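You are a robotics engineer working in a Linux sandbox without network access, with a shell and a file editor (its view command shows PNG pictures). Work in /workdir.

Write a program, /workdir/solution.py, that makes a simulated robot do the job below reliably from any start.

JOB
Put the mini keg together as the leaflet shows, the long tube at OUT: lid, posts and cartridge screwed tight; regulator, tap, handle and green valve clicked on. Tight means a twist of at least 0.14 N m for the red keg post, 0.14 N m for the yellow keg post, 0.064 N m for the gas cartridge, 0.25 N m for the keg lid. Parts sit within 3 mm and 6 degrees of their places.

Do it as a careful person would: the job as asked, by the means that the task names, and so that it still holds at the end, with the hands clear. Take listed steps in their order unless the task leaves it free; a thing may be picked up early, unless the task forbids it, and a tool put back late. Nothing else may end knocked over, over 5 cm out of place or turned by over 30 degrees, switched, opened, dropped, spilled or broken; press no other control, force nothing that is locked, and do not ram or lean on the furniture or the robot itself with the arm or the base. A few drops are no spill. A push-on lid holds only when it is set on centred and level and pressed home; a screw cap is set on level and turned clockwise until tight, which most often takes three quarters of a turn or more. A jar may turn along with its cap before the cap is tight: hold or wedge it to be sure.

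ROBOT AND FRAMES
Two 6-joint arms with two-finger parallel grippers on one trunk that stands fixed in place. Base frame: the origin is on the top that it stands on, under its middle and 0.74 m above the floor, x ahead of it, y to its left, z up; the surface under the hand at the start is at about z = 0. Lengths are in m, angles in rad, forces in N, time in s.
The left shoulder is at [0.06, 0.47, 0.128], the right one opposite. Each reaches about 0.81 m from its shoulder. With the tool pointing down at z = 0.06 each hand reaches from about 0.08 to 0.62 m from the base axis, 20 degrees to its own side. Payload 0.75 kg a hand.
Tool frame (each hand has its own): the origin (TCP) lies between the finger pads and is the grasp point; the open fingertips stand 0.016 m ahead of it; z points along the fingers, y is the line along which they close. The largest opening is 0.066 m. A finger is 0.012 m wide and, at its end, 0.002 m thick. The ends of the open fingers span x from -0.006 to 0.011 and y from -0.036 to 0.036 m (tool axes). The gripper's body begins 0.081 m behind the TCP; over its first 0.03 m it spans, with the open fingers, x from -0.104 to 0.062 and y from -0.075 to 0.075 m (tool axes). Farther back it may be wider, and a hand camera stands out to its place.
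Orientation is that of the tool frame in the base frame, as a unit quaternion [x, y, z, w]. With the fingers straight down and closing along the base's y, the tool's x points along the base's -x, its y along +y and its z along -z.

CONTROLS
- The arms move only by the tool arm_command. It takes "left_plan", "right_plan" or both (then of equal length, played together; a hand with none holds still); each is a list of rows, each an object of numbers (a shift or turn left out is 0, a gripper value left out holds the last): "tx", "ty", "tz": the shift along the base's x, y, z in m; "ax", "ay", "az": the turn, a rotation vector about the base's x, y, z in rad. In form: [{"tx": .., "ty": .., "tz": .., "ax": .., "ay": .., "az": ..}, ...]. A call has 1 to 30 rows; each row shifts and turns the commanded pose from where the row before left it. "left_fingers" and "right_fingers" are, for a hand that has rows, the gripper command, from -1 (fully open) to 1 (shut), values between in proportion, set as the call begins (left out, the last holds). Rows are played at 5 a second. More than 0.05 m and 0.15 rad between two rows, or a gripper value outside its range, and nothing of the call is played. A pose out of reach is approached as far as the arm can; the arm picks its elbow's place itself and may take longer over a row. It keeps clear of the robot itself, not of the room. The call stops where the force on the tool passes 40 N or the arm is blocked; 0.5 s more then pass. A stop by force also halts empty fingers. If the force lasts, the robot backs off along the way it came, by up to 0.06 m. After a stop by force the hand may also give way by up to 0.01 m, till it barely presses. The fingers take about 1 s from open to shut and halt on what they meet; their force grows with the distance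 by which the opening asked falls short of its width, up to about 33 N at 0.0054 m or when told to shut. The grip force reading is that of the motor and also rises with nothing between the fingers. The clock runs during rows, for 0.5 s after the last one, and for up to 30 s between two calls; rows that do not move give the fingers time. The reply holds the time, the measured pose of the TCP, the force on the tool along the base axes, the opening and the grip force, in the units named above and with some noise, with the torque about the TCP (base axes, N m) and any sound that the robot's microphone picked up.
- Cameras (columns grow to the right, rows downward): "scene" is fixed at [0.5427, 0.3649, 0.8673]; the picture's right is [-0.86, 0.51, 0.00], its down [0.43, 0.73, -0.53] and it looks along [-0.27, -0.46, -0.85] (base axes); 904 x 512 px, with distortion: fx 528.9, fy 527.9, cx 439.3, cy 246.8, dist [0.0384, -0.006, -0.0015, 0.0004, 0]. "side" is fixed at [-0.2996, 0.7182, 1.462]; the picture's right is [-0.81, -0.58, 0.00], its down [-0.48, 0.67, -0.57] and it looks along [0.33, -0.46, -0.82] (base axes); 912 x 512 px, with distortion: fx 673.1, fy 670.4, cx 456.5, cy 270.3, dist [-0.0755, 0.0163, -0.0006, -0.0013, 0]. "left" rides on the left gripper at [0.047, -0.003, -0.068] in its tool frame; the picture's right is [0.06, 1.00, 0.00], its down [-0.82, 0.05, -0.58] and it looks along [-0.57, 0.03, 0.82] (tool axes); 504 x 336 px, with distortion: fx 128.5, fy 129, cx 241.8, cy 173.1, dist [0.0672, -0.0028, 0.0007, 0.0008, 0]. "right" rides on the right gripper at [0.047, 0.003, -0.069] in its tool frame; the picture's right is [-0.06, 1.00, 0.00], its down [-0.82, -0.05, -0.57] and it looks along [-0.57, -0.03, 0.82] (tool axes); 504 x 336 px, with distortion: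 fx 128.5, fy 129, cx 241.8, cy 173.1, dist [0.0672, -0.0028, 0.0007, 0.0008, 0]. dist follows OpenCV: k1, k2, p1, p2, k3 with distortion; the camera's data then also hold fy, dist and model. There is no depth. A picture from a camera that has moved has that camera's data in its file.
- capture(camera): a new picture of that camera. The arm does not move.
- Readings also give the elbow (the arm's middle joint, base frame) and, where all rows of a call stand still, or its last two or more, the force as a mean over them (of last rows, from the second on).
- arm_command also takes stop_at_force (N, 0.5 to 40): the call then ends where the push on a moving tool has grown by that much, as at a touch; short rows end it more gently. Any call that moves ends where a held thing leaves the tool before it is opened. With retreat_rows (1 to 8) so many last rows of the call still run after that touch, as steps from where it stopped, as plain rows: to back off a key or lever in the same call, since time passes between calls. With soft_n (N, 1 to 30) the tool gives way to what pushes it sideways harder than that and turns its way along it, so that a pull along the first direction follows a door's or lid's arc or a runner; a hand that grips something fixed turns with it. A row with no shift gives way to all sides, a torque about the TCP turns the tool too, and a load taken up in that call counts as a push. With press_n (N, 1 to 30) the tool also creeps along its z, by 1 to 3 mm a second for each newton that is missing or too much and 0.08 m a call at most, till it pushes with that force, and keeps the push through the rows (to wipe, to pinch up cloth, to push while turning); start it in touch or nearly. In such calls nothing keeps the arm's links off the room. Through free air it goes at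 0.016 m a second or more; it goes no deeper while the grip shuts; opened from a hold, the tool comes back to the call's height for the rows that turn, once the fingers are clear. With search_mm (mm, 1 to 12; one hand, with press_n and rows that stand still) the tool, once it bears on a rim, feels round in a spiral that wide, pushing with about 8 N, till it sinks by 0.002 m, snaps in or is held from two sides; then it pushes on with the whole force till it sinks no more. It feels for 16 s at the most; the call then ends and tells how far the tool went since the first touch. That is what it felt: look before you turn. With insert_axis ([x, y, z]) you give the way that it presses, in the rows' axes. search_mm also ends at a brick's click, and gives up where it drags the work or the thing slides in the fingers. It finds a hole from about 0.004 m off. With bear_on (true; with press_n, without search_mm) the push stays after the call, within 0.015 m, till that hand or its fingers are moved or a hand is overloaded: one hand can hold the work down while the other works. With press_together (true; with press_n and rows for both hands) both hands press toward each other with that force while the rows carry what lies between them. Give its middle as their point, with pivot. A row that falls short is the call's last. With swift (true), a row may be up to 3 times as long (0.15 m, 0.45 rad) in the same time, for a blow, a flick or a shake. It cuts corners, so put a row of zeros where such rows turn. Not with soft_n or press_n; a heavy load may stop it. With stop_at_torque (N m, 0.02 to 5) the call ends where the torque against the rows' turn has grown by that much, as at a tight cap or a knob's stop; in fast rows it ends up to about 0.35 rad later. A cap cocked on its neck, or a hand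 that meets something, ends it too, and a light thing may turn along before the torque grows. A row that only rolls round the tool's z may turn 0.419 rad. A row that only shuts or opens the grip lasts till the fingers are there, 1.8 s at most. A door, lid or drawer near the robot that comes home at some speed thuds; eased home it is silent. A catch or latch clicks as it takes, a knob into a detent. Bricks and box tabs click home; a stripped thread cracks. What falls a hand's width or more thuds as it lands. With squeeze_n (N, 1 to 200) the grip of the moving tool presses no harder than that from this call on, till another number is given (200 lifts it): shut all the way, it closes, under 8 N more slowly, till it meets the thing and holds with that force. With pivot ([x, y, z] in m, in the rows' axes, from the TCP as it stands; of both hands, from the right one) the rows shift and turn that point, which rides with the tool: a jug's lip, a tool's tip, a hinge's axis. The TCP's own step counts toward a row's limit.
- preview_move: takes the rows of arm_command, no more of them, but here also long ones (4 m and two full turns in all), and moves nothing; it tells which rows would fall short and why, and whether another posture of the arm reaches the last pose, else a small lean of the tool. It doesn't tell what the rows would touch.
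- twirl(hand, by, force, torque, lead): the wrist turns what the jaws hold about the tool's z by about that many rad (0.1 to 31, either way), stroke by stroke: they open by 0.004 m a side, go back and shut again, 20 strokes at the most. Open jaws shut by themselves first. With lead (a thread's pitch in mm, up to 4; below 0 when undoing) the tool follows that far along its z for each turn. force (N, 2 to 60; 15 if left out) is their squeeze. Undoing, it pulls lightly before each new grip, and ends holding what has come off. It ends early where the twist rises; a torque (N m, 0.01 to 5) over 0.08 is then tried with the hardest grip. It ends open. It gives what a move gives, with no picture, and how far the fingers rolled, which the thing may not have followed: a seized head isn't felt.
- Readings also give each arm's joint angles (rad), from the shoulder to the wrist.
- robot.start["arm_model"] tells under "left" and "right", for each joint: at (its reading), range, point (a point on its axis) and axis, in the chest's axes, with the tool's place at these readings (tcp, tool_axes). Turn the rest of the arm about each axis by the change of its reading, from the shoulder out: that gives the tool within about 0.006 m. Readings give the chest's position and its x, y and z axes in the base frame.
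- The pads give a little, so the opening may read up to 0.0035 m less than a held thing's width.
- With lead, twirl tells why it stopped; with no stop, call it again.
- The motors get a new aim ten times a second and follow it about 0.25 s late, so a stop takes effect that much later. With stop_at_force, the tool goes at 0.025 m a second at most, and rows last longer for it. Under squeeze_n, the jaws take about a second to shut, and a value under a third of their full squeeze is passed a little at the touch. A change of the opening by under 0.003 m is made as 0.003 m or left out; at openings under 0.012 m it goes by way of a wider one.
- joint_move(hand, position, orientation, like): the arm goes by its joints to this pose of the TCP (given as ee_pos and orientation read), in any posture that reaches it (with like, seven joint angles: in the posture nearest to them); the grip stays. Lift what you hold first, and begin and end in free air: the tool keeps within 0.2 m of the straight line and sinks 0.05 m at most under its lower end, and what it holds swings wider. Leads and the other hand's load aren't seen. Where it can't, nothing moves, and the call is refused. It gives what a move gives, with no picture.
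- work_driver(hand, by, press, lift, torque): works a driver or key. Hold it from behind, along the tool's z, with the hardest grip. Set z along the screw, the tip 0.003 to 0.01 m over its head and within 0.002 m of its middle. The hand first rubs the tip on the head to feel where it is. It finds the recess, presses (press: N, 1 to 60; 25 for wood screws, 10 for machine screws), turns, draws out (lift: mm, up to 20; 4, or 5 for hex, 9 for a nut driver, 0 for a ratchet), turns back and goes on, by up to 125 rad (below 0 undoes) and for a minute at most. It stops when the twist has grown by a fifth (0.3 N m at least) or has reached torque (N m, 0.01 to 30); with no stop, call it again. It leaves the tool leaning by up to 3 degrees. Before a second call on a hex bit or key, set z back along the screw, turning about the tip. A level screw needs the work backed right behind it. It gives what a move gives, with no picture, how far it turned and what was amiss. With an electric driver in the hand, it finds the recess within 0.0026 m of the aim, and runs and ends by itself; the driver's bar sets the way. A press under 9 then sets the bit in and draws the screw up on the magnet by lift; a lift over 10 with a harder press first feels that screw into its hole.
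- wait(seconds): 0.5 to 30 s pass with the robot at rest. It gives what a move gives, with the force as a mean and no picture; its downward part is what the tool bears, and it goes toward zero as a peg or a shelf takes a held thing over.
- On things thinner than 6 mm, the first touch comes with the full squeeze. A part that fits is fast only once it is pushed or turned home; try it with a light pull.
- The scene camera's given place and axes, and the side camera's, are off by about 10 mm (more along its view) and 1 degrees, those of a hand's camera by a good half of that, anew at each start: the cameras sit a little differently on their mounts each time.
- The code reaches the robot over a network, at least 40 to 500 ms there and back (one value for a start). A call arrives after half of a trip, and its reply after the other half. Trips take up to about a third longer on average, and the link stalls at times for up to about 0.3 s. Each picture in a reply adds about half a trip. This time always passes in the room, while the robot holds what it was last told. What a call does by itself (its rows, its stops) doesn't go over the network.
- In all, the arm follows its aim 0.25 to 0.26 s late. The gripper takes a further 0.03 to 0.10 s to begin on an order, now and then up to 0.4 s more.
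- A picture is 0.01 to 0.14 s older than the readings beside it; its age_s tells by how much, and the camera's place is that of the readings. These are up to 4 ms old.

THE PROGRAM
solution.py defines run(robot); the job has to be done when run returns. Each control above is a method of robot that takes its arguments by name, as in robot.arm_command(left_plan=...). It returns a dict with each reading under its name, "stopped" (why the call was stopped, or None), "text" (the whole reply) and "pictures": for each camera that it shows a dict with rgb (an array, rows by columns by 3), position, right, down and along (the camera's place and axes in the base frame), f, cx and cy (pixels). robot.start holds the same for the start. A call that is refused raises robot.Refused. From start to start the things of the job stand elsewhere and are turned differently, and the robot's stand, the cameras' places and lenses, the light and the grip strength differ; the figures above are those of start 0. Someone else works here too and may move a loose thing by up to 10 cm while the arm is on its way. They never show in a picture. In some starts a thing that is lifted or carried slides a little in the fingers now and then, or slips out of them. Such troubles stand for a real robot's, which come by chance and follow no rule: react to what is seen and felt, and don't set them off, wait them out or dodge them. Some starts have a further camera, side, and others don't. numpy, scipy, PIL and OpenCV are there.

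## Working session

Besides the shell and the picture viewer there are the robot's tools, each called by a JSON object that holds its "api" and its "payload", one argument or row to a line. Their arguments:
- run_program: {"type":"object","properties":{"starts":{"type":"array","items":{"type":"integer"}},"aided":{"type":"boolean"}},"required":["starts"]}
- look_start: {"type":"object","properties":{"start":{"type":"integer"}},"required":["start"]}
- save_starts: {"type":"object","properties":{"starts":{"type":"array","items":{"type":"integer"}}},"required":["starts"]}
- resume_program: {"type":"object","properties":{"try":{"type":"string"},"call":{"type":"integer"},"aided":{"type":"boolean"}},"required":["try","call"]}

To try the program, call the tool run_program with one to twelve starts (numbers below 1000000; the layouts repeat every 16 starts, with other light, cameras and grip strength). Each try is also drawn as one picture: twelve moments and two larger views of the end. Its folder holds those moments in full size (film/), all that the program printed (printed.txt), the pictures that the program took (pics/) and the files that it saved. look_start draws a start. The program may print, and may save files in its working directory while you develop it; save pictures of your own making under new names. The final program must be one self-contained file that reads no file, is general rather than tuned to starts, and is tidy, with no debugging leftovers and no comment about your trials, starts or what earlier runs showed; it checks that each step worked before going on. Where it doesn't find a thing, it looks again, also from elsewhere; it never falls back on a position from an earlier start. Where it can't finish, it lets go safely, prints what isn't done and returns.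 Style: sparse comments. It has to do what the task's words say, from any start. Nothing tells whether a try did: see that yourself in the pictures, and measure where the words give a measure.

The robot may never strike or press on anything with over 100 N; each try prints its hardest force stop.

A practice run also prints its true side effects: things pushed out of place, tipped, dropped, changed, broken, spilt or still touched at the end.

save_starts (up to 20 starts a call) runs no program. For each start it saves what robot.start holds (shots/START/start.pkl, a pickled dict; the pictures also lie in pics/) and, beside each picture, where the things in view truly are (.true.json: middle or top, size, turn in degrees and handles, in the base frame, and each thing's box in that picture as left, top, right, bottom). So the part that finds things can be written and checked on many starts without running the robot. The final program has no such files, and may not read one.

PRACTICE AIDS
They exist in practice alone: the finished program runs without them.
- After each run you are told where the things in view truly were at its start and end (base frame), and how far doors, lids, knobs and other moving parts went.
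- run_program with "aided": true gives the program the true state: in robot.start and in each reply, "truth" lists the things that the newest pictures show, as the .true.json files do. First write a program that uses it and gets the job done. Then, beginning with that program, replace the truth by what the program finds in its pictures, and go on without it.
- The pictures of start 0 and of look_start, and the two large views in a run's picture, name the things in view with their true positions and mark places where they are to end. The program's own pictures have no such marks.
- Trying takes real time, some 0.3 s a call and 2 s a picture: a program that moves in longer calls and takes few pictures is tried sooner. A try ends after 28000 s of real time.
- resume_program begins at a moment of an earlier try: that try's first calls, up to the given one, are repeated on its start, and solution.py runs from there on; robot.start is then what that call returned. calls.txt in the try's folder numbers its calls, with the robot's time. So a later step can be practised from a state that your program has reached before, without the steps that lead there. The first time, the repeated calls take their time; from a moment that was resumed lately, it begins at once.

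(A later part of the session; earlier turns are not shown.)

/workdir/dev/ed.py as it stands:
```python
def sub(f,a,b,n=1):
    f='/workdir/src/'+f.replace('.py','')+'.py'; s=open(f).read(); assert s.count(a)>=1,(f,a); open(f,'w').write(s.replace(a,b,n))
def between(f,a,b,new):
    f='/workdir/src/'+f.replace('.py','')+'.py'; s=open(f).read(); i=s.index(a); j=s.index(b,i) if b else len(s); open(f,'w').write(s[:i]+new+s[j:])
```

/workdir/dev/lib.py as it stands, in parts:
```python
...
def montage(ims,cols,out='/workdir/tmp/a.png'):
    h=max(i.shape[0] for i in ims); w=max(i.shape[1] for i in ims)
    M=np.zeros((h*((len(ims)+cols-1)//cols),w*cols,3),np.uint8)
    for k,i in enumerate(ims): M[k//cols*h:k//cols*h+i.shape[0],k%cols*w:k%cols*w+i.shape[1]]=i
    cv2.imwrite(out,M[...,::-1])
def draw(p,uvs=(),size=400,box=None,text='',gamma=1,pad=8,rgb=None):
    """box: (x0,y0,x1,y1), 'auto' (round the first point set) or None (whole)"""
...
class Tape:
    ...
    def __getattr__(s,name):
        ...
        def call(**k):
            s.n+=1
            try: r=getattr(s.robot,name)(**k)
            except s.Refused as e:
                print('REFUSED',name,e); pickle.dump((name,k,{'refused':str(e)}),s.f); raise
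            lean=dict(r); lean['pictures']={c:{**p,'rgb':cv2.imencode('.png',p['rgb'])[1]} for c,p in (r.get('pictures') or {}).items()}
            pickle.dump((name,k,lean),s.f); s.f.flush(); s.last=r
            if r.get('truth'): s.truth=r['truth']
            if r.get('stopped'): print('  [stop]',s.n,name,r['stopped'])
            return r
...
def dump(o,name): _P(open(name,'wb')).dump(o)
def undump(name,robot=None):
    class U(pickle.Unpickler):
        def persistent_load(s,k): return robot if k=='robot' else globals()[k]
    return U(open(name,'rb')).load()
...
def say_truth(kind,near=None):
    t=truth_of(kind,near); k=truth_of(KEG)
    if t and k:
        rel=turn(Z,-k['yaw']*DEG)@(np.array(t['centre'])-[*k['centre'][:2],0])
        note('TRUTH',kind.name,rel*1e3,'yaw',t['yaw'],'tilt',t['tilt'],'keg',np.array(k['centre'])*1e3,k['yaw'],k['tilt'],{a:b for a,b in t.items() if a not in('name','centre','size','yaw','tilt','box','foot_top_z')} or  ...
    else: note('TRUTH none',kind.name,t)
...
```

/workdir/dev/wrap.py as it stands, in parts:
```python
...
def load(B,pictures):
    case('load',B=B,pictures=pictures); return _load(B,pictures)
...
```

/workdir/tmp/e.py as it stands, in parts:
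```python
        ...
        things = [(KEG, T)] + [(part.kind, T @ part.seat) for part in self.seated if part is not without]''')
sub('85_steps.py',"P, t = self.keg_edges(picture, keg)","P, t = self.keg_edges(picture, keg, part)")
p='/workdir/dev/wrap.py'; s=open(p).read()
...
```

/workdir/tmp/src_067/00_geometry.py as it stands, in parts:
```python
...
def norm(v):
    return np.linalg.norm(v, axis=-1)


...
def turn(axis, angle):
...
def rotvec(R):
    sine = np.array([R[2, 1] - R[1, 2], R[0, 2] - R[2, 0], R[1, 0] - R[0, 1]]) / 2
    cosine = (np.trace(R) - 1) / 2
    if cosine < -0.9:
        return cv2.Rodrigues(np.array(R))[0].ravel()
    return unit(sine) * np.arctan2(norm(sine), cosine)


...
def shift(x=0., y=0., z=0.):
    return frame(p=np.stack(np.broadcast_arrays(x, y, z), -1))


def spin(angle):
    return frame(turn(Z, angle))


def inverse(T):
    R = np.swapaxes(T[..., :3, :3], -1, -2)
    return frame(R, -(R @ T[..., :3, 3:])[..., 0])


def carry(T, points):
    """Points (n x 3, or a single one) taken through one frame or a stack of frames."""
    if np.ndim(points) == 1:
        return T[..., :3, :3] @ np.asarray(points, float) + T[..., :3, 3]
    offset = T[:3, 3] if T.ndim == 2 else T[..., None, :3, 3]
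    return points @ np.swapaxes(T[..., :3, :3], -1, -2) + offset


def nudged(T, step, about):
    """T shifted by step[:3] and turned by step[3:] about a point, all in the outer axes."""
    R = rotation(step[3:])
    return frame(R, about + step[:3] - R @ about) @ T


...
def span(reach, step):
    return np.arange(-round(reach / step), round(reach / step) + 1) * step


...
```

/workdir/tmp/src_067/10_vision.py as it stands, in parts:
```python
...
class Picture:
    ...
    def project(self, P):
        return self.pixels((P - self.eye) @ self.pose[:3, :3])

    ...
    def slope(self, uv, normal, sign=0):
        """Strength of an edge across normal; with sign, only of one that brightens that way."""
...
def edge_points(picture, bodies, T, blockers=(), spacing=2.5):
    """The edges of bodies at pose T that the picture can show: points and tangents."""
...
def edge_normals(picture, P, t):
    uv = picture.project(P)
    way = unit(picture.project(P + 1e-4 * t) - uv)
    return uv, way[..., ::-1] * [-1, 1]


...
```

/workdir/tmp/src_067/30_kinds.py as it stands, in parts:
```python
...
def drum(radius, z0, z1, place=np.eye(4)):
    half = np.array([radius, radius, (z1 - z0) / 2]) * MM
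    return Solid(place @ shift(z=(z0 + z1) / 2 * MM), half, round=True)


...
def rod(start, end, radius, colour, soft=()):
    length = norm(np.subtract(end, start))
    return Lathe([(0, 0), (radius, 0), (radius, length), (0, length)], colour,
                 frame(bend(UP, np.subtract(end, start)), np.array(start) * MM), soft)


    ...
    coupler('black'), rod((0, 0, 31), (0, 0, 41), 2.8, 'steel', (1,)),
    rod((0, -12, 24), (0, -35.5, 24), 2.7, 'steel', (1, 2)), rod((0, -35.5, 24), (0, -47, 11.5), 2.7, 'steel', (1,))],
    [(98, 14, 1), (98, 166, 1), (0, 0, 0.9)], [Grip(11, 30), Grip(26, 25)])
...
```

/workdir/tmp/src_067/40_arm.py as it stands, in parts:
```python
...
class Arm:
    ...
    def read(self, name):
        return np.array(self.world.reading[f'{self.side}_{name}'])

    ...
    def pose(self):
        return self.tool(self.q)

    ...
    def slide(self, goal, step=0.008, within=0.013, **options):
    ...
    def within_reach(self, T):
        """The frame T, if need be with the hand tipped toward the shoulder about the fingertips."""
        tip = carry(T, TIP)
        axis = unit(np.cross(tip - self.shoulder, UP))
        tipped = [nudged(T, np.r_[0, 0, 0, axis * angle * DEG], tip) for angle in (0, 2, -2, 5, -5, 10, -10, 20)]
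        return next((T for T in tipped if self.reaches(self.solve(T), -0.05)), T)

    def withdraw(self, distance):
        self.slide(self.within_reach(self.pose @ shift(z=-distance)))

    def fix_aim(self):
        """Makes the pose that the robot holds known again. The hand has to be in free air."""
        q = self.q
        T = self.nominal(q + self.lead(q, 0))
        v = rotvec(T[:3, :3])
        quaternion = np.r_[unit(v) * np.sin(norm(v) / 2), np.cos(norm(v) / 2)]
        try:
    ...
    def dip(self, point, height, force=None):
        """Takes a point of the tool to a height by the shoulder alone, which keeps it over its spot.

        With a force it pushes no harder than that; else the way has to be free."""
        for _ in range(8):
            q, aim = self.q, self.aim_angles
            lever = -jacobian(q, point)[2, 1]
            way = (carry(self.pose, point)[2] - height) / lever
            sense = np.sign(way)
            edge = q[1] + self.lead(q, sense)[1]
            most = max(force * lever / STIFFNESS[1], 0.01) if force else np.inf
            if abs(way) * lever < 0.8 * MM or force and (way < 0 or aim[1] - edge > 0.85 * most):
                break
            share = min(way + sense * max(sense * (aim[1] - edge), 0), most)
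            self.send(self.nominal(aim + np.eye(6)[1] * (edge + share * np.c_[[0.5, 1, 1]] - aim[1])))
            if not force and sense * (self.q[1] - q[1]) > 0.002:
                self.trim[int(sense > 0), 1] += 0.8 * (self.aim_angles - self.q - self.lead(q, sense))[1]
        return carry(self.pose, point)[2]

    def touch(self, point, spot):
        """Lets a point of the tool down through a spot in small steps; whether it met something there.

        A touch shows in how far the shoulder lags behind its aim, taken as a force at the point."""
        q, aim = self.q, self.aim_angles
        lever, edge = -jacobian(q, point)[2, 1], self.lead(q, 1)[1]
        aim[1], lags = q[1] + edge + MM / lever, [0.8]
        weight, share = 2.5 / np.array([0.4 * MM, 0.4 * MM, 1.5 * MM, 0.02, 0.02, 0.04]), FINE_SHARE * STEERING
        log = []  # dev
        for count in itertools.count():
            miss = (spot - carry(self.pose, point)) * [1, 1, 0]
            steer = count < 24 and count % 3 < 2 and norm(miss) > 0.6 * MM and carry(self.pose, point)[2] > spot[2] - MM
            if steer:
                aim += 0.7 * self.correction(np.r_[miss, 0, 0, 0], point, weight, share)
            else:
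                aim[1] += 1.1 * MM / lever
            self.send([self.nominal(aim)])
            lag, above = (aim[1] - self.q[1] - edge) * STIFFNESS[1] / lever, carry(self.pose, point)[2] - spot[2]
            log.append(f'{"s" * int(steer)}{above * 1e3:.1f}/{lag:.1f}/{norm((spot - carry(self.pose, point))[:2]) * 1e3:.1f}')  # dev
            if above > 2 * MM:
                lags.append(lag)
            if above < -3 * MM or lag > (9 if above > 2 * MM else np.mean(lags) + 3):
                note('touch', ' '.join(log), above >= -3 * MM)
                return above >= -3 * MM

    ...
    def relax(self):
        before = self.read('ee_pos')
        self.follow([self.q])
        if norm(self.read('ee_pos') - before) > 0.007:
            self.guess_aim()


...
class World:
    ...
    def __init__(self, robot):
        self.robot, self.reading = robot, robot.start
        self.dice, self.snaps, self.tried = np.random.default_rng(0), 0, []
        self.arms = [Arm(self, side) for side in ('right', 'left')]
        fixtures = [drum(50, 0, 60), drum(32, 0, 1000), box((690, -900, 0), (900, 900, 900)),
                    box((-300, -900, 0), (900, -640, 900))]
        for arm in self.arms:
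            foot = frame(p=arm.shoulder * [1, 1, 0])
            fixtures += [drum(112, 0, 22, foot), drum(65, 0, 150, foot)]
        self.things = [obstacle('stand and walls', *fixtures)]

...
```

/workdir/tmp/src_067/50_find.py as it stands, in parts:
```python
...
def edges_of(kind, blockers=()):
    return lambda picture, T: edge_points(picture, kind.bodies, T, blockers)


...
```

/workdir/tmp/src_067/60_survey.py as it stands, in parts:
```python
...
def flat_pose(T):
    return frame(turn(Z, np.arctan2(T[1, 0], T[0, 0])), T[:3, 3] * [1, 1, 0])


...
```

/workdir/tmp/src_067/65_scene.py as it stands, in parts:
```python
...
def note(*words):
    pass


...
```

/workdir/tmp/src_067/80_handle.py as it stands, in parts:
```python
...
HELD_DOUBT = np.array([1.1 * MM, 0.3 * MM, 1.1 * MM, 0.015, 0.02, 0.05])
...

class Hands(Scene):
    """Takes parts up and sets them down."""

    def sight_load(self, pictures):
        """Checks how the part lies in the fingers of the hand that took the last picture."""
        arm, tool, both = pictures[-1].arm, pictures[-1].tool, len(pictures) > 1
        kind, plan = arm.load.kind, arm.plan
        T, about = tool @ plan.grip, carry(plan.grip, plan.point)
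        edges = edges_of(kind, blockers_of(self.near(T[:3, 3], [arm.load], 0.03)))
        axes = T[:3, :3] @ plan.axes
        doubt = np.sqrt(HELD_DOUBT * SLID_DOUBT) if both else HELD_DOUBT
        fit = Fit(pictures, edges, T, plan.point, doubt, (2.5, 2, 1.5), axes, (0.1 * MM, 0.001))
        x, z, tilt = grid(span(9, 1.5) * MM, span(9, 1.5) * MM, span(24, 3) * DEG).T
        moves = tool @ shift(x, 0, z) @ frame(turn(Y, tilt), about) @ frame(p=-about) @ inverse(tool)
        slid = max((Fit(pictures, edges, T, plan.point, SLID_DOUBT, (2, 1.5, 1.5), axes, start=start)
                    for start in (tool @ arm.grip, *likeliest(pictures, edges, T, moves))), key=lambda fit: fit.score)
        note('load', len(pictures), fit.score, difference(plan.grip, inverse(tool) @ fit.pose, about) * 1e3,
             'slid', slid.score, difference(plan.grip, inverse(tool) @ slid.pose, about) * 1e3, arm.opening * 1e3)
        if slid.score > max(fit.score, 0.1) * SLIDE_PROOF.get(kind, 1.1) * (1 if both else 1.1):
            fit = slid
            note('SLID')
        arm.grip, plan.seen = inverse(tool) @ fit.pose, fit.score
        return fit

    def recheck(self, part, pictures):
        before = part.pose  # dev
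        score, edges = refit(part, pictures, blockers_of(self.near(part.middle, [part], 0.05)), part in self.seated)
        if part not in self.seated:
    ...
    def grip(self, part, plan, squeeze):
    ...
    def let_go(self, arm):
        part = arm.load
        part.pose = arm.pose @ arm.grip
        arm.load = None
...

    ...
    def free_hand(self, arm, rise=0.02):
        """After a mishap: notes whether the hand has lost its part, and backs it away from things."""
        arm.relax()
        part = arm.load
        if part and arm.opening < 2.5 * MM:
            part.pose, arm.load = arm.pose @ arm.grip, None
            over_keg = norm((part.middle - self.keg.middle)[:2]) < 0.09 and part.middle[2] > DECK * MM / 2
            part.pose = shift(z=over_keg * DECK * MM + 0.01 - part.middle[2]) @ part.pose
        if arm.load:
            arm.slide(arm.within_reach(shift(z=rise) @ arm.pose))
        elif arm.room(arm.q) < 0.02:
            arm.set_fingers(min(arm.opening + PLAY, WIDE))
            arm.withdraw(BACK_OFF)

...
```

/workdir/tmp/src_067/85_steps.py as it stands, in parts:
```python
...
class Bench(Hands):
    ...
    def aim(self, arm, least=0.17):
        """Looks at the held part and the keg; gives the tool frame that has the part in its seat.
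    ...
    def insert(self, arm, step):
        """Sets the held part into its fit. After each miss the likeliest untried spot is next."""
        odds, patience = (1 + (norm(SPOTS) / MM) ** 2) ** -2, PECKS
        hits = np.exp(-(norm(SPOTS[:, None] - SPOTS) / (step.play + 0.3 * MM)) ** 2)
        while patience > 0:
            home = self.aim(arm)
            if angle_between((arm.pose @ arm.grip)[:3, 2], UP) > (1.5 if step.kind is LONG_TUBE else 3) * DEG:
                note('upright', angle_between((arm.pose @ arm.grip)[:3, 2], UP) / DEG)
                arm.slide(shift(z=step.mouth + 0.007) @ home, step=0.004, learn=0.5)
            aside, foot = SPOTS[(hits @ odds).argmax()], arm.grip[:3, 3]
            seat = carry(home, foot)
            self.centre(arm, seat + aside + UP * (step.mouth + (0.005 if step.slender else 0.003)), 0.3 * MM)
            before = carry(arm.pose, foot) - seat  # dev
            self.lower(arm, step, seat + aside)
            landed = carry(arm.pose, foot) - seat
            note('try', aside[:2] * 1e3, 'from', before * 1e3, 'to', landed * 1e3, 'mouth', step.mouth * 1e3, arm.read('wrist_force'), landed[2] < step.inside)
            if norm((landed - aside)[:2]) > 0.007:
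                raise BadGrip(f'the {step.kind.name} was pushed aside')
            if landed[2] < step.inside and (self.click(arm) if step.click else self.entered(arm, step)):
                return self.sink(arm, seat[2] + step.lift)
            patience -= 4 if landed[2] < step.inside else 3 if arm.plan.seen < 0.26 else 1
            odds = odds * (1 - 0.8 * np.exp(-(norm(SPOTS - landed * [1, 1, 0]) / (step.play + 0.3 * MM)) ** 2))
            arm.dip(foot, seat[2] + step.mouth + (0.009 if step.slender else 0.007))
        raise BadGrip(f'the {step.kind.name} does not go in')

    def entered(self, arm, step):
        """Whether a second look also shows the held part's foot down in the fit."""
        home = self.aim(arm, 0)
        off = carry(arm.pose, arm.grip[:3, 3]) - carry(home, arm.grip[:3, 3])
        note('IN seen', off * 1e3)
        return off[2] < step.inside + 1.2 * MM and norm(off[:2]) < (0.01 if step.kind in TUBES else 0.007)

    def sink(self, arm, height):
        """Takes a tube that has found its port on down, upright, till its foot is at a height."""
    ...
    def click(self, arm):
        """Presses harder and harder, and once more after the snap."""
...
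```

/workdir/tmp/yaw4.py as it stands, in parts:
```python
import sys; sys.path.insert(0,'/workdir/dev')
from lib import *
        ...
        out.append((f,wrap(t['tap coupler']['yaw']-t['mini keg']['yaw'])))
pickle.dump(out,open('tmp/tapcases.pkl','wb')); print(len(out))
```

```bash
cd /workdir && cat > tmp/yaw5.py <<'EOF'
import sys; sys.path.insert(0,'/workdir/dev')
from lib import *
import lib
lib.note=lambda *a:None
def wrap(a): return (a+180)%360-180
y=lambda T:np.arctan2(T[1,0],T[0,0])
C=[]
for f,rel in pickle.load(open('tmp/tapcases.pkl','rb'))[::2]:
    c=undump(f); B=c['B']; fit=Hands.sight_load(B,c['pictures'])
    T=fit.pose@spin(y(B.keg.pose)+rel*DEG-y(fit.pose)); C.append((c['pictures'][0],T))
def score(p):
    r,h,yb,ye,ze=p; bodies=[TAP.bodies[0],rod((0,-12,h),(0,yb,h),r,'steel',(1,2)),rod((0,yb,h),(0,ye,ze),r,'steel',(1,))]
    s=0
    for pic,T in C:
        P,t=edge_points(pic,bodies[1:],T,[(bodies[:1],T)])
        if len(P)<10: continue
        best=0
        for d in (-2,-1,0,1,2):
            M=T@spin(d*DEG)@inverse(T); uv,nm=edge_normals(pic,carry(M,P),t@M[:3,:3].T); best=max(best,np.minimum(pic.slope(uv,nm),0.3).mean())
        s+=best
    return s/len(C)
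p=np.array([2.7,24,-35.5,-47,11.5]); print(score(p))
for r in (2.3,2.7,3.1,3.5,3.9,4.3):
    print(r,[round(score([r,h,-35.5,-47,h-12.5]),3) for h in (22,23,24,25,26)])
p=np.array([3.5,24,-35.5,-47,11.5]); s=score(p)
for step in (1,.5):
  for _ in range(3):
    for k,w in enumerate((.3,.7,1.2,1.2,1.5)):
        for sg in (1,-1):
            q=p.copy(); q[k]+=sg*w*step; t=score(q)
            if t>s: p,s=q,t
  print(p,s)
EOF
time python tmp/yaw5.py
```

```text
0.21129760937788328
2.3 [np.float64(0.192), np.float64(0.196), np.float64(0.21), np.float64(0.218), np.float64(0.228)]
2.7 [np.float64(0.192), np.float64(0.198), np.float64(0.211), np.float64(0.223), np.float64(0.233)]
3.1 [np.float64(0.2), np.float64(0.212), np.float64(0.218), np.float64(0.228), np.float64(0.228)]
3.5 [np.float64(0.209), np.float64(0.223), np.float64(0.23), np.float64(0.232), np.float64(0.225)]
3.9 [np.float64(0.214), np.float64(0.231), np.float64(0.24), np.float64(0.239), np.float64(0.226)]
4.3 [np.float64(0.211), np.float64(0.227), np.float64(0.237), np.float64(0.233), np.float64(0.214)]
[  4.1  24.7 -35.5 -47.   11.5] 0.2425121276014698
[  4.1  24.7 -36.1 -46.4  11.5] 0.24523740831260032
real	0m28.477s
user	0m27.550s
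sys	0m0.924s
```

```bash
cd /workdir && cat > tmp/yaw6.py <<'EOF'
import sys; sys.path.insert(0,'/workdir/dev')
from lib import *
import lib
lib.note=lambda *a:None
def wrap(a): return (a+180)%360-180
y=lambda T:np.degrees(np.arctan2(T[1,0],T[0,0]))
E=[];P=[]
off=float(sys.argv[1]) if len(sys.argv)>1 else 0
for f,rel in pickle.load(open('tmp/tapcases.pkl','rb')):
    c=undump(f); B=c['B']; arm=c['pictures'][-1].arm
    if off:
        S=spin(off*DEG); arm.grip=arm.grip@S; arm.plan.grip=arm.plan.grip@S; arm.plan.axes=S[:3,:3].T@arm.plan.axes
    fit=Hands.sight_load(B,c['pictures'])
    E.append(wrap(y(fit.pose)-y(B.keg.pose)-rel))
    t={t['name']:t for t in c['truth']}; k=t['mini keg']
    true=turn(Z,-k['yaw']*DEG)@(np.array(t['tap coupler']['centre'])-[*k['centre'][:2],0])
    P.append((carry(inverse(flat_pose(B.keg.pose)),carry(fit.pose,[0,-17.5e-3,20.5e-3]))-true)*1e3)
E=np.array(E); print(np.round(E).astype(int).tolist()); print('mean %.1f sd %.1f'%(E.mean(),E.std()),'pos',np.mean(P,0),np.std(P,0))
EOF
python tmp/yaw6.py; python - <<'EOF'
import sys; sys.path.insert(0,'/workdir/dev')
from ed import *
sub('30_kinds.py',"rod((0, -12, 24), (0, -35.5, 24), 2.7, 'steel', (1, 2)), rod((0, -35.5, 24), (0, -47, 11.5), 2.7, 'steel', (1,))],","rod((0, -12, 24.5), (0, -36, 24.5), 4, 'steel', (1, 2)), rod((0, -36, 24.5), (0, -46.5, 11.5), 4, 'steel', (1,))],")
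EOF
python tmp/yaw6.py; python tmp/yaw6.py 12; sed -n 37,105p src/30_kinds.py
```

```text
[-1, -3, 3, 3, 5, 3, 2, 5, 0, 0, -1, 5, -1, -2, -3, 1, 2, 1, 5, 4, 5, 4, 4, -1, -3, 2, 5, 5, -2, -2, -3, 0, -4, 0, 2, 1, 2, 4, 4, -1, -1, 5, 5, 2, 1, 2, 2, -2, 5, -1, -1, 0, 0, 5, 5, 5, 4, 5, 5, 4, 5, 4, 2, 4, 0, 0, -5, -3, -1, -1, -1, 1, -1, 0, 2, 5, -1, -1, -1, -1]
mean 1.3 sd 2.8 pos [ 0.362  -0.8862  1.0973] [2.1302 0.9362 1.047 ]
[-1, -1, 0, 0, 0, -1, -1, 1, 0, 1, 2, 3, 1, -1, -1, -2, 0, 2, 2, 6, 2, 6, 3, -2, -1, 2, 0, 1, 1, 1, -2, -1, -1, 0, 1, 3, 3, 0, 0, 0, -1, 0, 1, 0, 1, 2, 2, 3, 0, 1, 1, -2, -2, -2, 0, 1, -1, 1, 1, 1, 1, 2, 0, 2, -1, 0, -1, -2, -3, -1, 1, 2, 0, 0, 0, 3, 1, 0, 1, 1]
mean 0.5 sd 1.7 pos [ 0.0877 -0.8843  1.0335] [1.6291 0.9541 0.9944]
[13, 11, 13, 11, 15, 12, 13, 14, 13, 13, 13, 10, 15, 13, 13, 13, 14, 13, 17, 16, 17, 17, 16, 11, 10, 16, 17, 16, 9, 9, 10, 7, 9, 7, 14, 4, 13, 15, 15, 4, 9, 14, 15, 16, 16, 8, 14, 11, 11, 12, 10, 10, 10, 13, 15, 15, 14, 14, 14, 15, 15, 15, 14, 12, 13, 13, 3, 2, 10, 13, 11, 12, 12, 13, 14, 15, 12, 13, 11, 12]
mean 12.4 sd 3.1 pos [ 3.6518 -0.5681  1.0226] [2.4653 0.9741 1.2453]
def filling(body):
    """Cylinders that fill the outside of a turned body."""
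    return [drum(max(a[0], b[0]), a[1], b[1], body.place)
            for a, b in zip(body.v / MM, body.v[1:] / MM) if b[1] > a[1]]


class Kind:
    """The shape of a thing: bodies give its edges, solids its bulk."""

    def __init__(self, name, bodies, solids, middle=(0, 0, 0), rests=(np.eye(4),)):
        self.name, self.bodies, self.solids, self.rests = name, bodies, solids, rests
        self.middle, self.holes, self.holds = np.array(middle) * MM, np.zeros((0, 3)), ()


# A place to hold a part, in mm: aside shifts the hand along its y, deeper along its z.
Grip = collections.namedtuple('Grip', 'height width aside deeper cost', defaults=(0, 0, 0))


class Part(Kind):
    """A part, upright on z = 0 as it is to sit; lies: (tilt, roll in degrees, likelihood) of its rests."""

    def __init__(self, name, bodies, lies, grips, squeeze=200.):
        self.grips, self.squeeze, self.odds = grips, squeeze, [odds for _, _, odds in lies]
        self.skin = np.vstack([body.corners() for body in bodies])
        self.height, self.foot = self.skin[:, 2].max(), norm(self.skin[self.skin[:, 2] < MM]).max()
        turns = [turn(Y, tilt * DEG) @ turn(Z, roll * DEG) for tilt, roll, _ in lies]
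        axis_middle = UP * self.height / 2
        rests = [frame(R, -(R @ axis_middle) * [1, 1, 0] - UP * (self.skin @ R[2]).min()) for R in turns]
        super().__init__(name, bodies, sum(map(filling, bodies), []), axis_middle / MM, rests)
        step = np.sqrt(self.height * np.ptp(self.skin[:, 0])) / 4.5
        self.coats = [(body.colour, *body.surface(step / (1 + (body.colour == 'steel'))))
                      for body in bodies]
        self.round = all(np.array_equal(body.place, np.eye(4)) for body in bodies)
        self.stands = self.height < 4 * self.foot


class Thing:
    taken_from = None

    def __init__(self, kind, pose):
        self.kind, self.pose = kind, pose

    @property
    def middle(self):
        return carry(self.pose, self.kind.middle)

    def distance(self, points):
        return np.min([s.distance(points, self.pose) for s in self.kind.solids], axis=0)


def obstacle(name, *solids):
    return Thing(Kind(name, [], solids), np.eye(4))


def tube(name, length, shaft_grip):
    """A tube swings when it is held by its flange, unless the fingers reach well down its shaft."""
    profile = [(0, 0), (3.8, 0), (3.8, length - 2), (7, length - 2), (7, length), (3, length), (3, length - 1)]
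    bodies = [Lathe(profile[:3], 'mirror', soft=(2,)), Lathe(profile[2:], 'steel', soft=(0, 4))]
    grips = [Grip(shaft_grip, 7.6), Grip(length - 1, 12, deeper=11, cost=length / 60), Grip(length - 1, 14, cost=4)]
    return Part(name, bodies, [(0, 0, 1), (90 - 183 / length, 0, 0.8)], grips)


def post(name, colour):
    profile = [(0, 13), (8.2, 13), (8.2, 0), (12.9, 0), (12.9, 14.2), (8.7, 14.2), (8.7, 32.8), (3, 32.8),
               (3, 20)]
    return Part(name, [Lathe(profile, colour, soft=(1, 8))], [(90, 0, 1), (0, 0, 1), (180, 0, 0.8)],
                [Grip(9, 25.8), Grip(25, 17.4)])
```

```bash
cd /workdir && python - <<'EOF'
import sys; sys.path.insert(0,'/workdir/dev')
from ed import *
sub('80_handle.py',"""            note('SLID')
""","""            note('SLID')
        if both and kind is TAP:
            rolled = max((Fit(pictures, edges, fit.pose @ spin(angle), plan.point, HELD_DOUBT, (2, 1.5), axes)
                          for angle in span(28, 4) * DEG), key=lambda fit: fit.score)
            note('rolled', rolled.score, rotvec((inverse(fit.pose) @ rolled.pose)[:3, :3]) / DEG)
            fit = rolled if rolled.score > 1.05 * fit.score else fit
""")
EOF
time python tmp/yaw6.py; python tmp/yaw6.py 12; python tmp/yaw6.py -20
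```

```text
[-1, -1, 0, -1, 0, -1, -2, 1, 0, 1, 2, 3, 1, -1, -1, -2, 0, 2, 2, -16, 2, -3, 3, 1, -1, 2, 0, 1, 1, 1, -2, -1, -1, 0, -2, 3, 3, 0, 0, -1, -1, 0, 1, 0, 0, 2, 2, 5, 1, 11, 1, -2, -3, -3, -3, -2, -4, -3, -3, 1, 1, 2, 0, 2, -1, 0, -1, -2, -4, -1, 1, 2, 0, 0, 0, 3, 1, 0, 1, 1]
mean 0.0 sd 2.8 pos [-0.0373 -0.7973  1.0669] [1.5387 0.9631 0.9815]
[-2, -1, 1, 0, -1, -1, -1, -3, 1, 1, -2, 10, 0, -1, -2, -3, 3, -3, -3, -3, -3, 17, 0, 4, -1, -1, -2, -1, 1, -2, 0, 3, -1, 5, 3, 3, 5, -3, 44, 0, 1, 0, -2, -1, 1, 8, 2, -1, 1, 2, 1, -2, -3, -2, -3, -3, -4, -3, -3, -3, -2, 2, -2, -3, -2, -1, 3, 2, -4, -1, 1, 2, 0, 1, -1, 3, 1, 1, 0, 1]
mean 0.5 sd 5.8 pos [ 0.0266 -0.7293  1.0159] [1.9738 1.1153 1.2472]
[-1, -1, -3, 0, -1, -1, -1, -2, 0, 1, 0, 10, -24, -1, -18, -3, -17, -16, -16, -15, -16, -16, 0, 3, -1, -1, -3, -3, 0, 1, 0, 2, -2, 0, 2, -22, 4, -3, 2, 0, -18, 0, -2, -1, 1, 4, 1, -1, 1, 3, 1, -3, -3, -2, -3, -2, -4, -3, -3, -2, -2, 2, 0, -3, -2, -1, 2, -3, -1, 0, 1, 2, 0, 0, -1, 2, 1, 0, 1, 1]
mean -2.5 sd 6.2 pos [-0.9797 -0.7225  0.6568] [2.4473 1.0171 2.6707]
real	0m42.952s
user	0m41.453s
sys	0m1.718s
```

```bash
cd /workdir && python - <<'EOF'
import sys; sys.path.insert(0,'/workdir/dev')
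from ed import *
between('80_handle.py',"        if both and kind is TAP:","        arm.grip, plan.seen","") 
EOF
sed -n 26,34p src/80_handle.py; cat dev/ed.py; cat > tmp/yaw7.py <<'EOF'
import sys; sys.path.insert(0,'/workdir/dev')
from lib import *
import lib
lib.note=lambda *a:None
def wrap(a): return (a+180)%360-180
y=lambda T:np.degrees(np.arctan2(T[1,0],T[0,0]))
C=[]
for f,rel in pickle.load(open('tmp/tapcases.pkl','rb')):
    c=undump(f); B=c['B']; fit=Hands.sight_load(B,c['pictures'])
    T=fit.pose@spin((y(B.keg.pose)+rel-y(fit.pose))*DEG); C.append((f,c['pictures'],T,B))
dump(C,'tmp/tapC.pkl')
EOF
python tmp/yaw7.py; cat > tmp/yaw8.py <<'EOF'
import sys; sys.path.insert(0,'/workdir/dev')
from lib import *
C=undump('tmp/tapC.pkl'); A=span(34,2); ims=[]; E=[]
for f,pics,T,B in C:
    S=[]
    for a in A:
        M=T@spin(a*DEG); s=n=0
        for p in pics[:1]:
            P,t=edge_points(p,TAP.bodies[2:],M,[(TAP.bodies[:2],M)])
            if len(P): s+=np.minimum(p.slope(*edge_normals(p,P,t)),0.25).sum(); n+=len(P)
        S.append(s/(n+15))
    S=np.array(S); k=S.argmax(); other=S[np.abs(A-A[k])>7].max(); E.append((A[k],S[k],other))
    if abs(A[k])>4 and len(ims)<12:
        p=pics[0]; u=p.project(carry(T,TAP.skin)); lo,hi=u.min(0),u.max(0); r=(hi-lo).max()/2+20; m=(lo+hi)/2
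        ims.append(draw(p,[p.project(edges_of(TAP)(p,T)[0])],300,np.r_[m-r,m+r],f'{f[14:26]} {A[k]} {S[k]:.2f} {S[A==0][0]:.2f}'))
print(' '.join(f'{a}:{s:.2f}/{o:.2f}' for a,s,o in E)); montage(ims,4)
EOF
python tmp/yaw8.py | fold -w 200
```

```text
             'slid', slid.score, difference(plan.grip, inverse(tool) @ slid.pose, about) * 1e3, arm.opening * 1e3)
        if slid.score > max(fit.score, 0.1) * SLIDE_PROOF.get(kind, 1.1) * (1 if both else 1.1):
            fit = slid
            note('SLID')
        arm.grip, plan.seen = inverse(tool) @ fit.pose, fit.score
        return fit

    def recheck(self, part, pictures):
        before = part.pose  # dev
def sub(f,a,b,n=1):
    f='/workdir/src/'+f.replace('.py','')+'.py'; s=open(f).read(); assert s.count(a)>=1,(f,a); open(f,'w').write(s.replace(a,b,n))
def between(f,a,b,new):
    f='/workdir/src/'+f.replace('.py','')+'.py'; s=open(f).read(); i=s.index(a); j=s.index(b,i) if b else len(s); open(f,'w').write(s[:i]+new+s[j:])
-2:0.18/0.11 0:0.17/0.07 0:0.18/0.08 0:0.17/0.08 0:0.15/0.08 0:0.16/0.08 0:0.17/0.08 -2:0.17/0.10 0:0.16/0.09 2:0.15/0.09 2:0.17/0.13 2:0.16/0.11 2:0.16/0.11 -2:0.14/0.11 0:0.13/0.10 2:0.13/0.09 0:0.1
4/0.11 0:0.15/0.11 0:0.14/0.11 -2:0.14/0.12 -2:0.14/0.11 -2:0.13/0.11 4:0.16/0.11 4:0.14/0.13 -2:0.14/0.11 0:0.16/0.07 -2:0.16/0.08 -2:0.16/0.09 0:0.17/0.07 0:0.17/0.07 0:0.18/0.08 0:0.18/0.07 0:0.16/
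0.07 -2:0.16/0.08 0:0.17/0.08 4:0.16/0.07 4:0.15/0.09 -2:0.17/0.08 -2:0.17/0.08 0:0.16/0.08 0:0.16/0.09 -2:0.17/0.10 2:0.17/0.11 0:0.17/0.09 0:0.17/0.10 2:0.16/0.13 4:0.14/0.11 4:0.16/0.08 0:0.17/0.08
 0:0.18/0.11 2:0.17/0.10 -2:0.16/0.07 0:0.16/0.07 0:0.16/0.07 -2:0.16/0.08 0:0.16/0.07 -2:0.15/0.07 -2:0.16/0.08 -2:0.15/0.08 0:0.13/0.08 0:0.16/0.08 0:0.15/0.08 -2:0.16/0.09 2:0.16/0.09 -2:0.12/0.09 
0:0.14/0.09 0:0.15/0.08 0:0.15/0.08 0:0.16/0.12 0:0.16/0.11 2:0.14/0.10 2:0.14/0.10 0:0.17/0.08 0:0.17/0.08 -2:0.15/0.14 2:0.16/0.12 0:0.15/0.09 0:0.14/0.09 0:0.14/0.09 0:0.15/0.10Traceback (most recent call last):
  File "/workdir/tmp/yaw8.py", line 16, in <module>
    print(' '.join(f'{a}:{s:.2f}/{o:.2f}' for a,s,o in E)); montage(ims,4)
                                                            ~~~~~~~^^^^^^^
  File "/workdir/dev/lib.py", line 8, in montage
    h=max(i.shape[0] for i in ims); w=max(i.shape[1] for i in ims)
ValueError: max() iterable argument is empty
```

View /workdir/tmp/a.png

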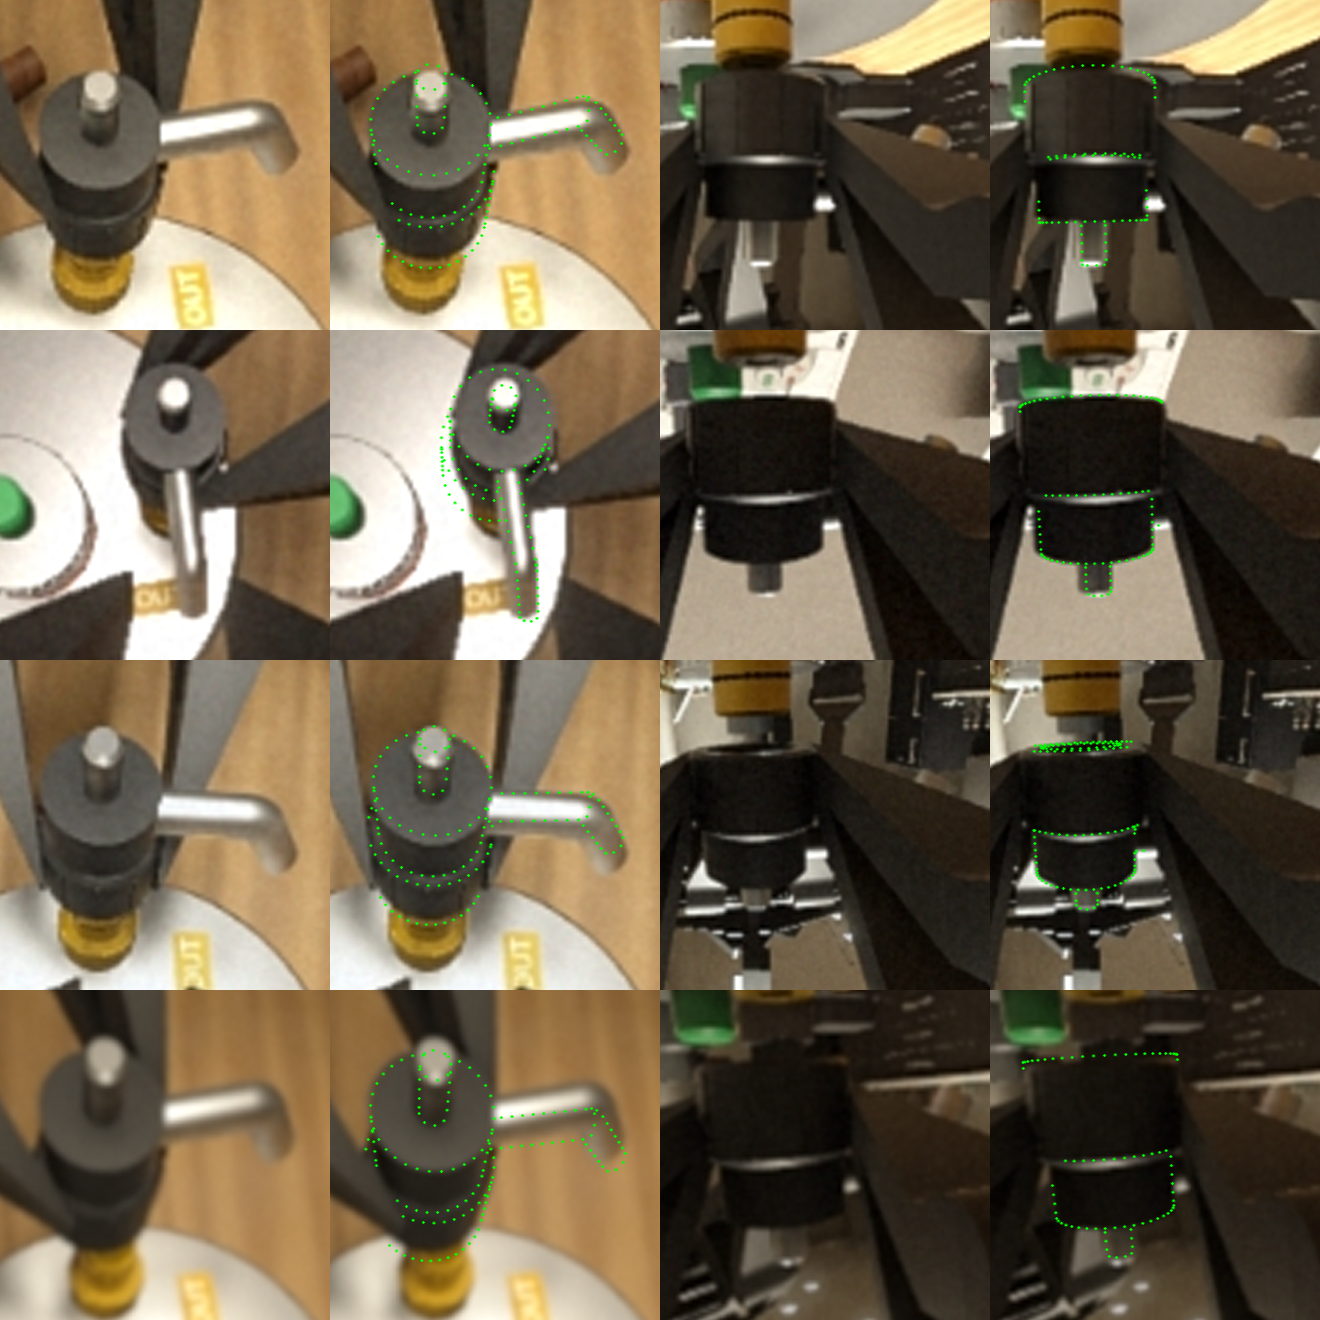

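```bash
cd /workdir && python - <<'EOF'
import sys; sys.path.insert(0,'/workdir/dev')
from ed import *
sub('80_handle.py','''class Hands(Scene):''','''def spout_turn(picture, T):
    """How far the tap is turned about its axis from the pose T, going by its spout alone."""

    def clearness(angle):
        P, t = edge_points(picture, TAP.bodies[2:], T @ spin(angle), [(TAP.bodies[:2], T @ spin(angle))])
        return np.minimum(picture.slope(*edge_normals(picture, P, t)), 0.25).sum() / (len(P) + 15)

    angle = max(span(34, 1) * DEG, key=lambda angle: clearness(angle) - 0.04 * abs(angle))
    note('spout', angle / DEG, clearness(angle))
    return angle * (clearness(angle) > 0.11)


class Hands(Scene):''')
sub('80_handle.py','''        arm.grip, plan.seen = inverse(tool) @ fit.pose, fit.score
''','''        if both and kind is TAP:
            fit.pose = fit.pose @ spin(spout_turn(pictures[0], fit.pose))
        arm.grip, plan.seen = inverse(tool) @ fit.pose, fit.score
''')
sub('80_handle.py','''        if arm.load:
            arm.slide(arm.within_reach(shift(z=rise) @ arm.pose))
        elif''','''        if arm.load and arm.held_down(arm.grip[:3, 3], 0.008):
            self.let_go(arm)
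        elif arm.load:
            arm.slide(arm.within_reach(shift(z=max(rise - 0.008, 0.01)) @ arm.pose))
        elif''')
sub('40_arm.py','''    def withdraw(self, distance):
        self.slide(self.within_reach(self.pose @ shift(z=-distance)))
''','''    def withdraw(self, distance):
        """Backs the hand away along its fingers, or upward where it can't go back."""
        try:
            self.slide(self.within_reach(self.pose @ shift(z=-distance)))
        except Trouble:
            note('UPWARD')
            self.relax()
            self.slide(self.within_reach(shift(z=distance) @ self.pose))
''')
sub('40_arm.py','''        With a force it pushes no harder than that; else the way has to be free."""''','''        With a force it pushes down no harder than that; else it gives up at a light load."""''')
sub('40_arm.py','''            if abs(way) * lever < 0.8 * MM or force and (way < 0 or aim[1] - edge > 0.85 * most):
                break
            share = min(way + sense * max(sense * (aim[1] - edge), 0), most)
''','''            ahead = sense * (aim[1] - edge)
            if abs(way) * lever < 0.8 * MM or force and way < 0 or ahead > (0.85 * most if force else 0.02):
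                break
            share = min(way + sense * max(ahead, 0), most)
''')
sub('40_arm.py','''    def touch(self, point, spot):''','''    def held_down(self, point, rise):
        """Lifts a point of the tool a little; whether something keeps it from following."""
        low = carry(self.pose, point)[2]
        held = self.dip(point, low + rise) < low + 0.45 * rise
        if held:
            note('HELD DOWN', (carry(self.pose, point)[2] - low) * 1e3, rise * 1e3, self.read('wrist_force'))
            self.relax()
        return held

    def touch(self, point, spot):''')
sub('40_arm.py',"drum(50, 0, 60), drum(32, 0, 1000)","drum(70, 0, 80), drum(32, 0, 1000)")
sub('85_steps.py','''            if landed[2] < step.inside and (self.click(arm) if step.click else self.entered(arm, step)):
                return self.sink(arm, seat[2] + step.lift)
''','''            if landed[2] < step.inside and step.kind is TAP:
                self.square(arm)
            if landed[2] < step.inside and (self.click(arm) if step.click else self.entered(arm, step)):
                return self.sink(arm, seat[2] + step.lift)
''')
sub('85_steps.py','''            arm.dip(foot, seat[2] + step.mouth + (0.009 if step.slender else 0.007))
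''','''            rise = seat[2] + step.mouth + (0.009 if step.slender else 0.007) - carry(arm.pose, foot)[2]
            if arm.held_down(foot, max(rise, 0.005)) and step.thread:
                return
''')
sub('85_steps.py','''    def entered(self, arm, step):''','''    def square(self, arm):
        """Turns the tap on its post till its spout points the right way; it rolls easily in the fingers."""
        for _ in range(2):
            twist = rotvec((self.aim(arm, 0) @ inverse(arm.pose))[:3, :3]) * UP
            note('square', twist[2] / DEG); say_truth(TAP)  # dev
            if norm(twist) < 3.5 * DEG:
                break
            arm.slide(nudged(arm.pose, np.r_[0, 0, 0, twist], carry(arm.pose, arm.grip[:3, 3])), step=0.002)

    def entered(self, arm, step):''')
EOF
python tmp/yaw6.py; python tmp/yaw6.py -20; cat dev/build.py; awk '$1>=465 && $1<=480' runs/066_start104/log.txt | cut -c1-200
```

```text
[-2, -1, 0, 0, 1, -1, 0, -1, 0, 3, 2, 2, 1, -3, 0, 1, 0, 0, 0, -1, 0, -2, 4, 5, -2, 0, -2, -1, 0, 0, -2, -1, 0, -2, 0, 3, 4, -3, -2, 1, 0, -1, 1, -1, 1, 2, 3, 3, 0, 2, 2, -2, -1, -1, -2, -1, -3, -1, -1, -1, -1, 0, -1, 2, -1, 0, 0, 0, 0, 0, 1, 2, -1, 1, -1, 3, 0, -1, -1, 1]
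mean 0.0 sd 1.6 pos [-0.0493 -0.8784  1.0304] [1.504  0.9593 0.9956]
[-2, 0, -1, 0, 0, -1, 0, -2, 0, -1, 1, 9, -1, -2, -1, 1, 0, 0, -1, -1, -1, -2, -2, 5, -1, 1, -1, -2, -1, -1, -1, 3, -1, -2, 5, -22, 3, -2, 3, 1, -21, -1, -1, 0, 0, 4, 3, 0, 1, 3, 1, -2, -2, -2, -2, -2, -2, -2, -2, -1, -1, -1, -1, -1, -2, 0, 0, 0, 0, 1, 1, 2, 0, 1, -2, 2, 0, -1, -1, 0]
mean -0.6 sd 3.8 pos [-0.3925 -0.8989  0.571 ] [2.4924 0.9744 2.6454]
"""src/*.py -> one file without the dev hooks"""
import ast, glob, re, sys
out=[]
def hook(n):
    if isinstance(n,ast.Expr) and isinstance(n.value,ast.Call) and getattr(n.value.func,'id','') in('note','shown'): return True
    if isinstance(n,ast.FunctionDef) and n.name in('note','shown'): return True
    return isinstance(n,(ast.For,ast.If)) and not n.orelse and all(hook(b) for b in n.body)
for f in sorted(glob.glob('/workdir/src/*.py')):
    s=open(f).read(); L=s.split('\n'); drop=set()
    for n in ast.walk(ast.parse(s)):
        if hook(n): drop|=set(range(n.lineno-1,n.end_lineno))
    keep=[]
    for i,l in enumerate(L):
        if '  # dev: ' in l: keep.append(l[:len(l)-len(l.lstrip())]+l.split('  # dev: ')[1])
        elif i not in drop and not l.endswith('  # dev'): keep.append(l)
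    out.append('\n'.join(keep).strip('\n'))
s=re.sub(r'\n{4,}','\n\n\n','\n\n\n'.join(out))+'\n'
ast.parse(s)
open(sys.argv[1] if len(sys.argv)>1 else '/workdir/solution.py','w').write(s)
L=s.split('\n'); print(len(L),'lines; over 120:',[i+1 for i,l in enumerate(L) if len(l)>120])
 471 touch 3.1/1.2/0.3 1.8/1.1/0.3 1.7/1.7/0.2 0.8/2.3/0.9 s0.6/2.3/1.0 -0.2/1.1/0.4 -1.3/1.0/0.4 -1.6/1.6/0.4 -3.4/1.4/0.6 False
 472 try [0.0 0.0] from [0.3 -0.0 108.4] to [-1.0 1.2 89.9] mouth 104.00 [-2.8 4.4 -1.6] True
 474 keg 0.51 284 [0.7 -0.1 1.2 1.7 -3.7 6.6]
 474 keg 0.70 112 [-0.7 -0.3 0.2 7.3 1.1 4.1]
 474 load 2 0.43 [-1.5 -0.1 2.4 -4.3 51.4 11.6] slid 0.59 [-1.7 -0.1 1.0 -9.8 -21.8 4.3] 7.40
 474 IN seen [-1.4 3.7 89.1]
 475 SHORT [0.5 -1.9 11.5] 13.00
 475 sink 19.04 [0.5 -1.9 -7.6] [5.3 -14.7 4.0]
 476 SHORT [0.8 -2.8 24.4] 13.00
 476 TROUBLE something holds the hand up
```

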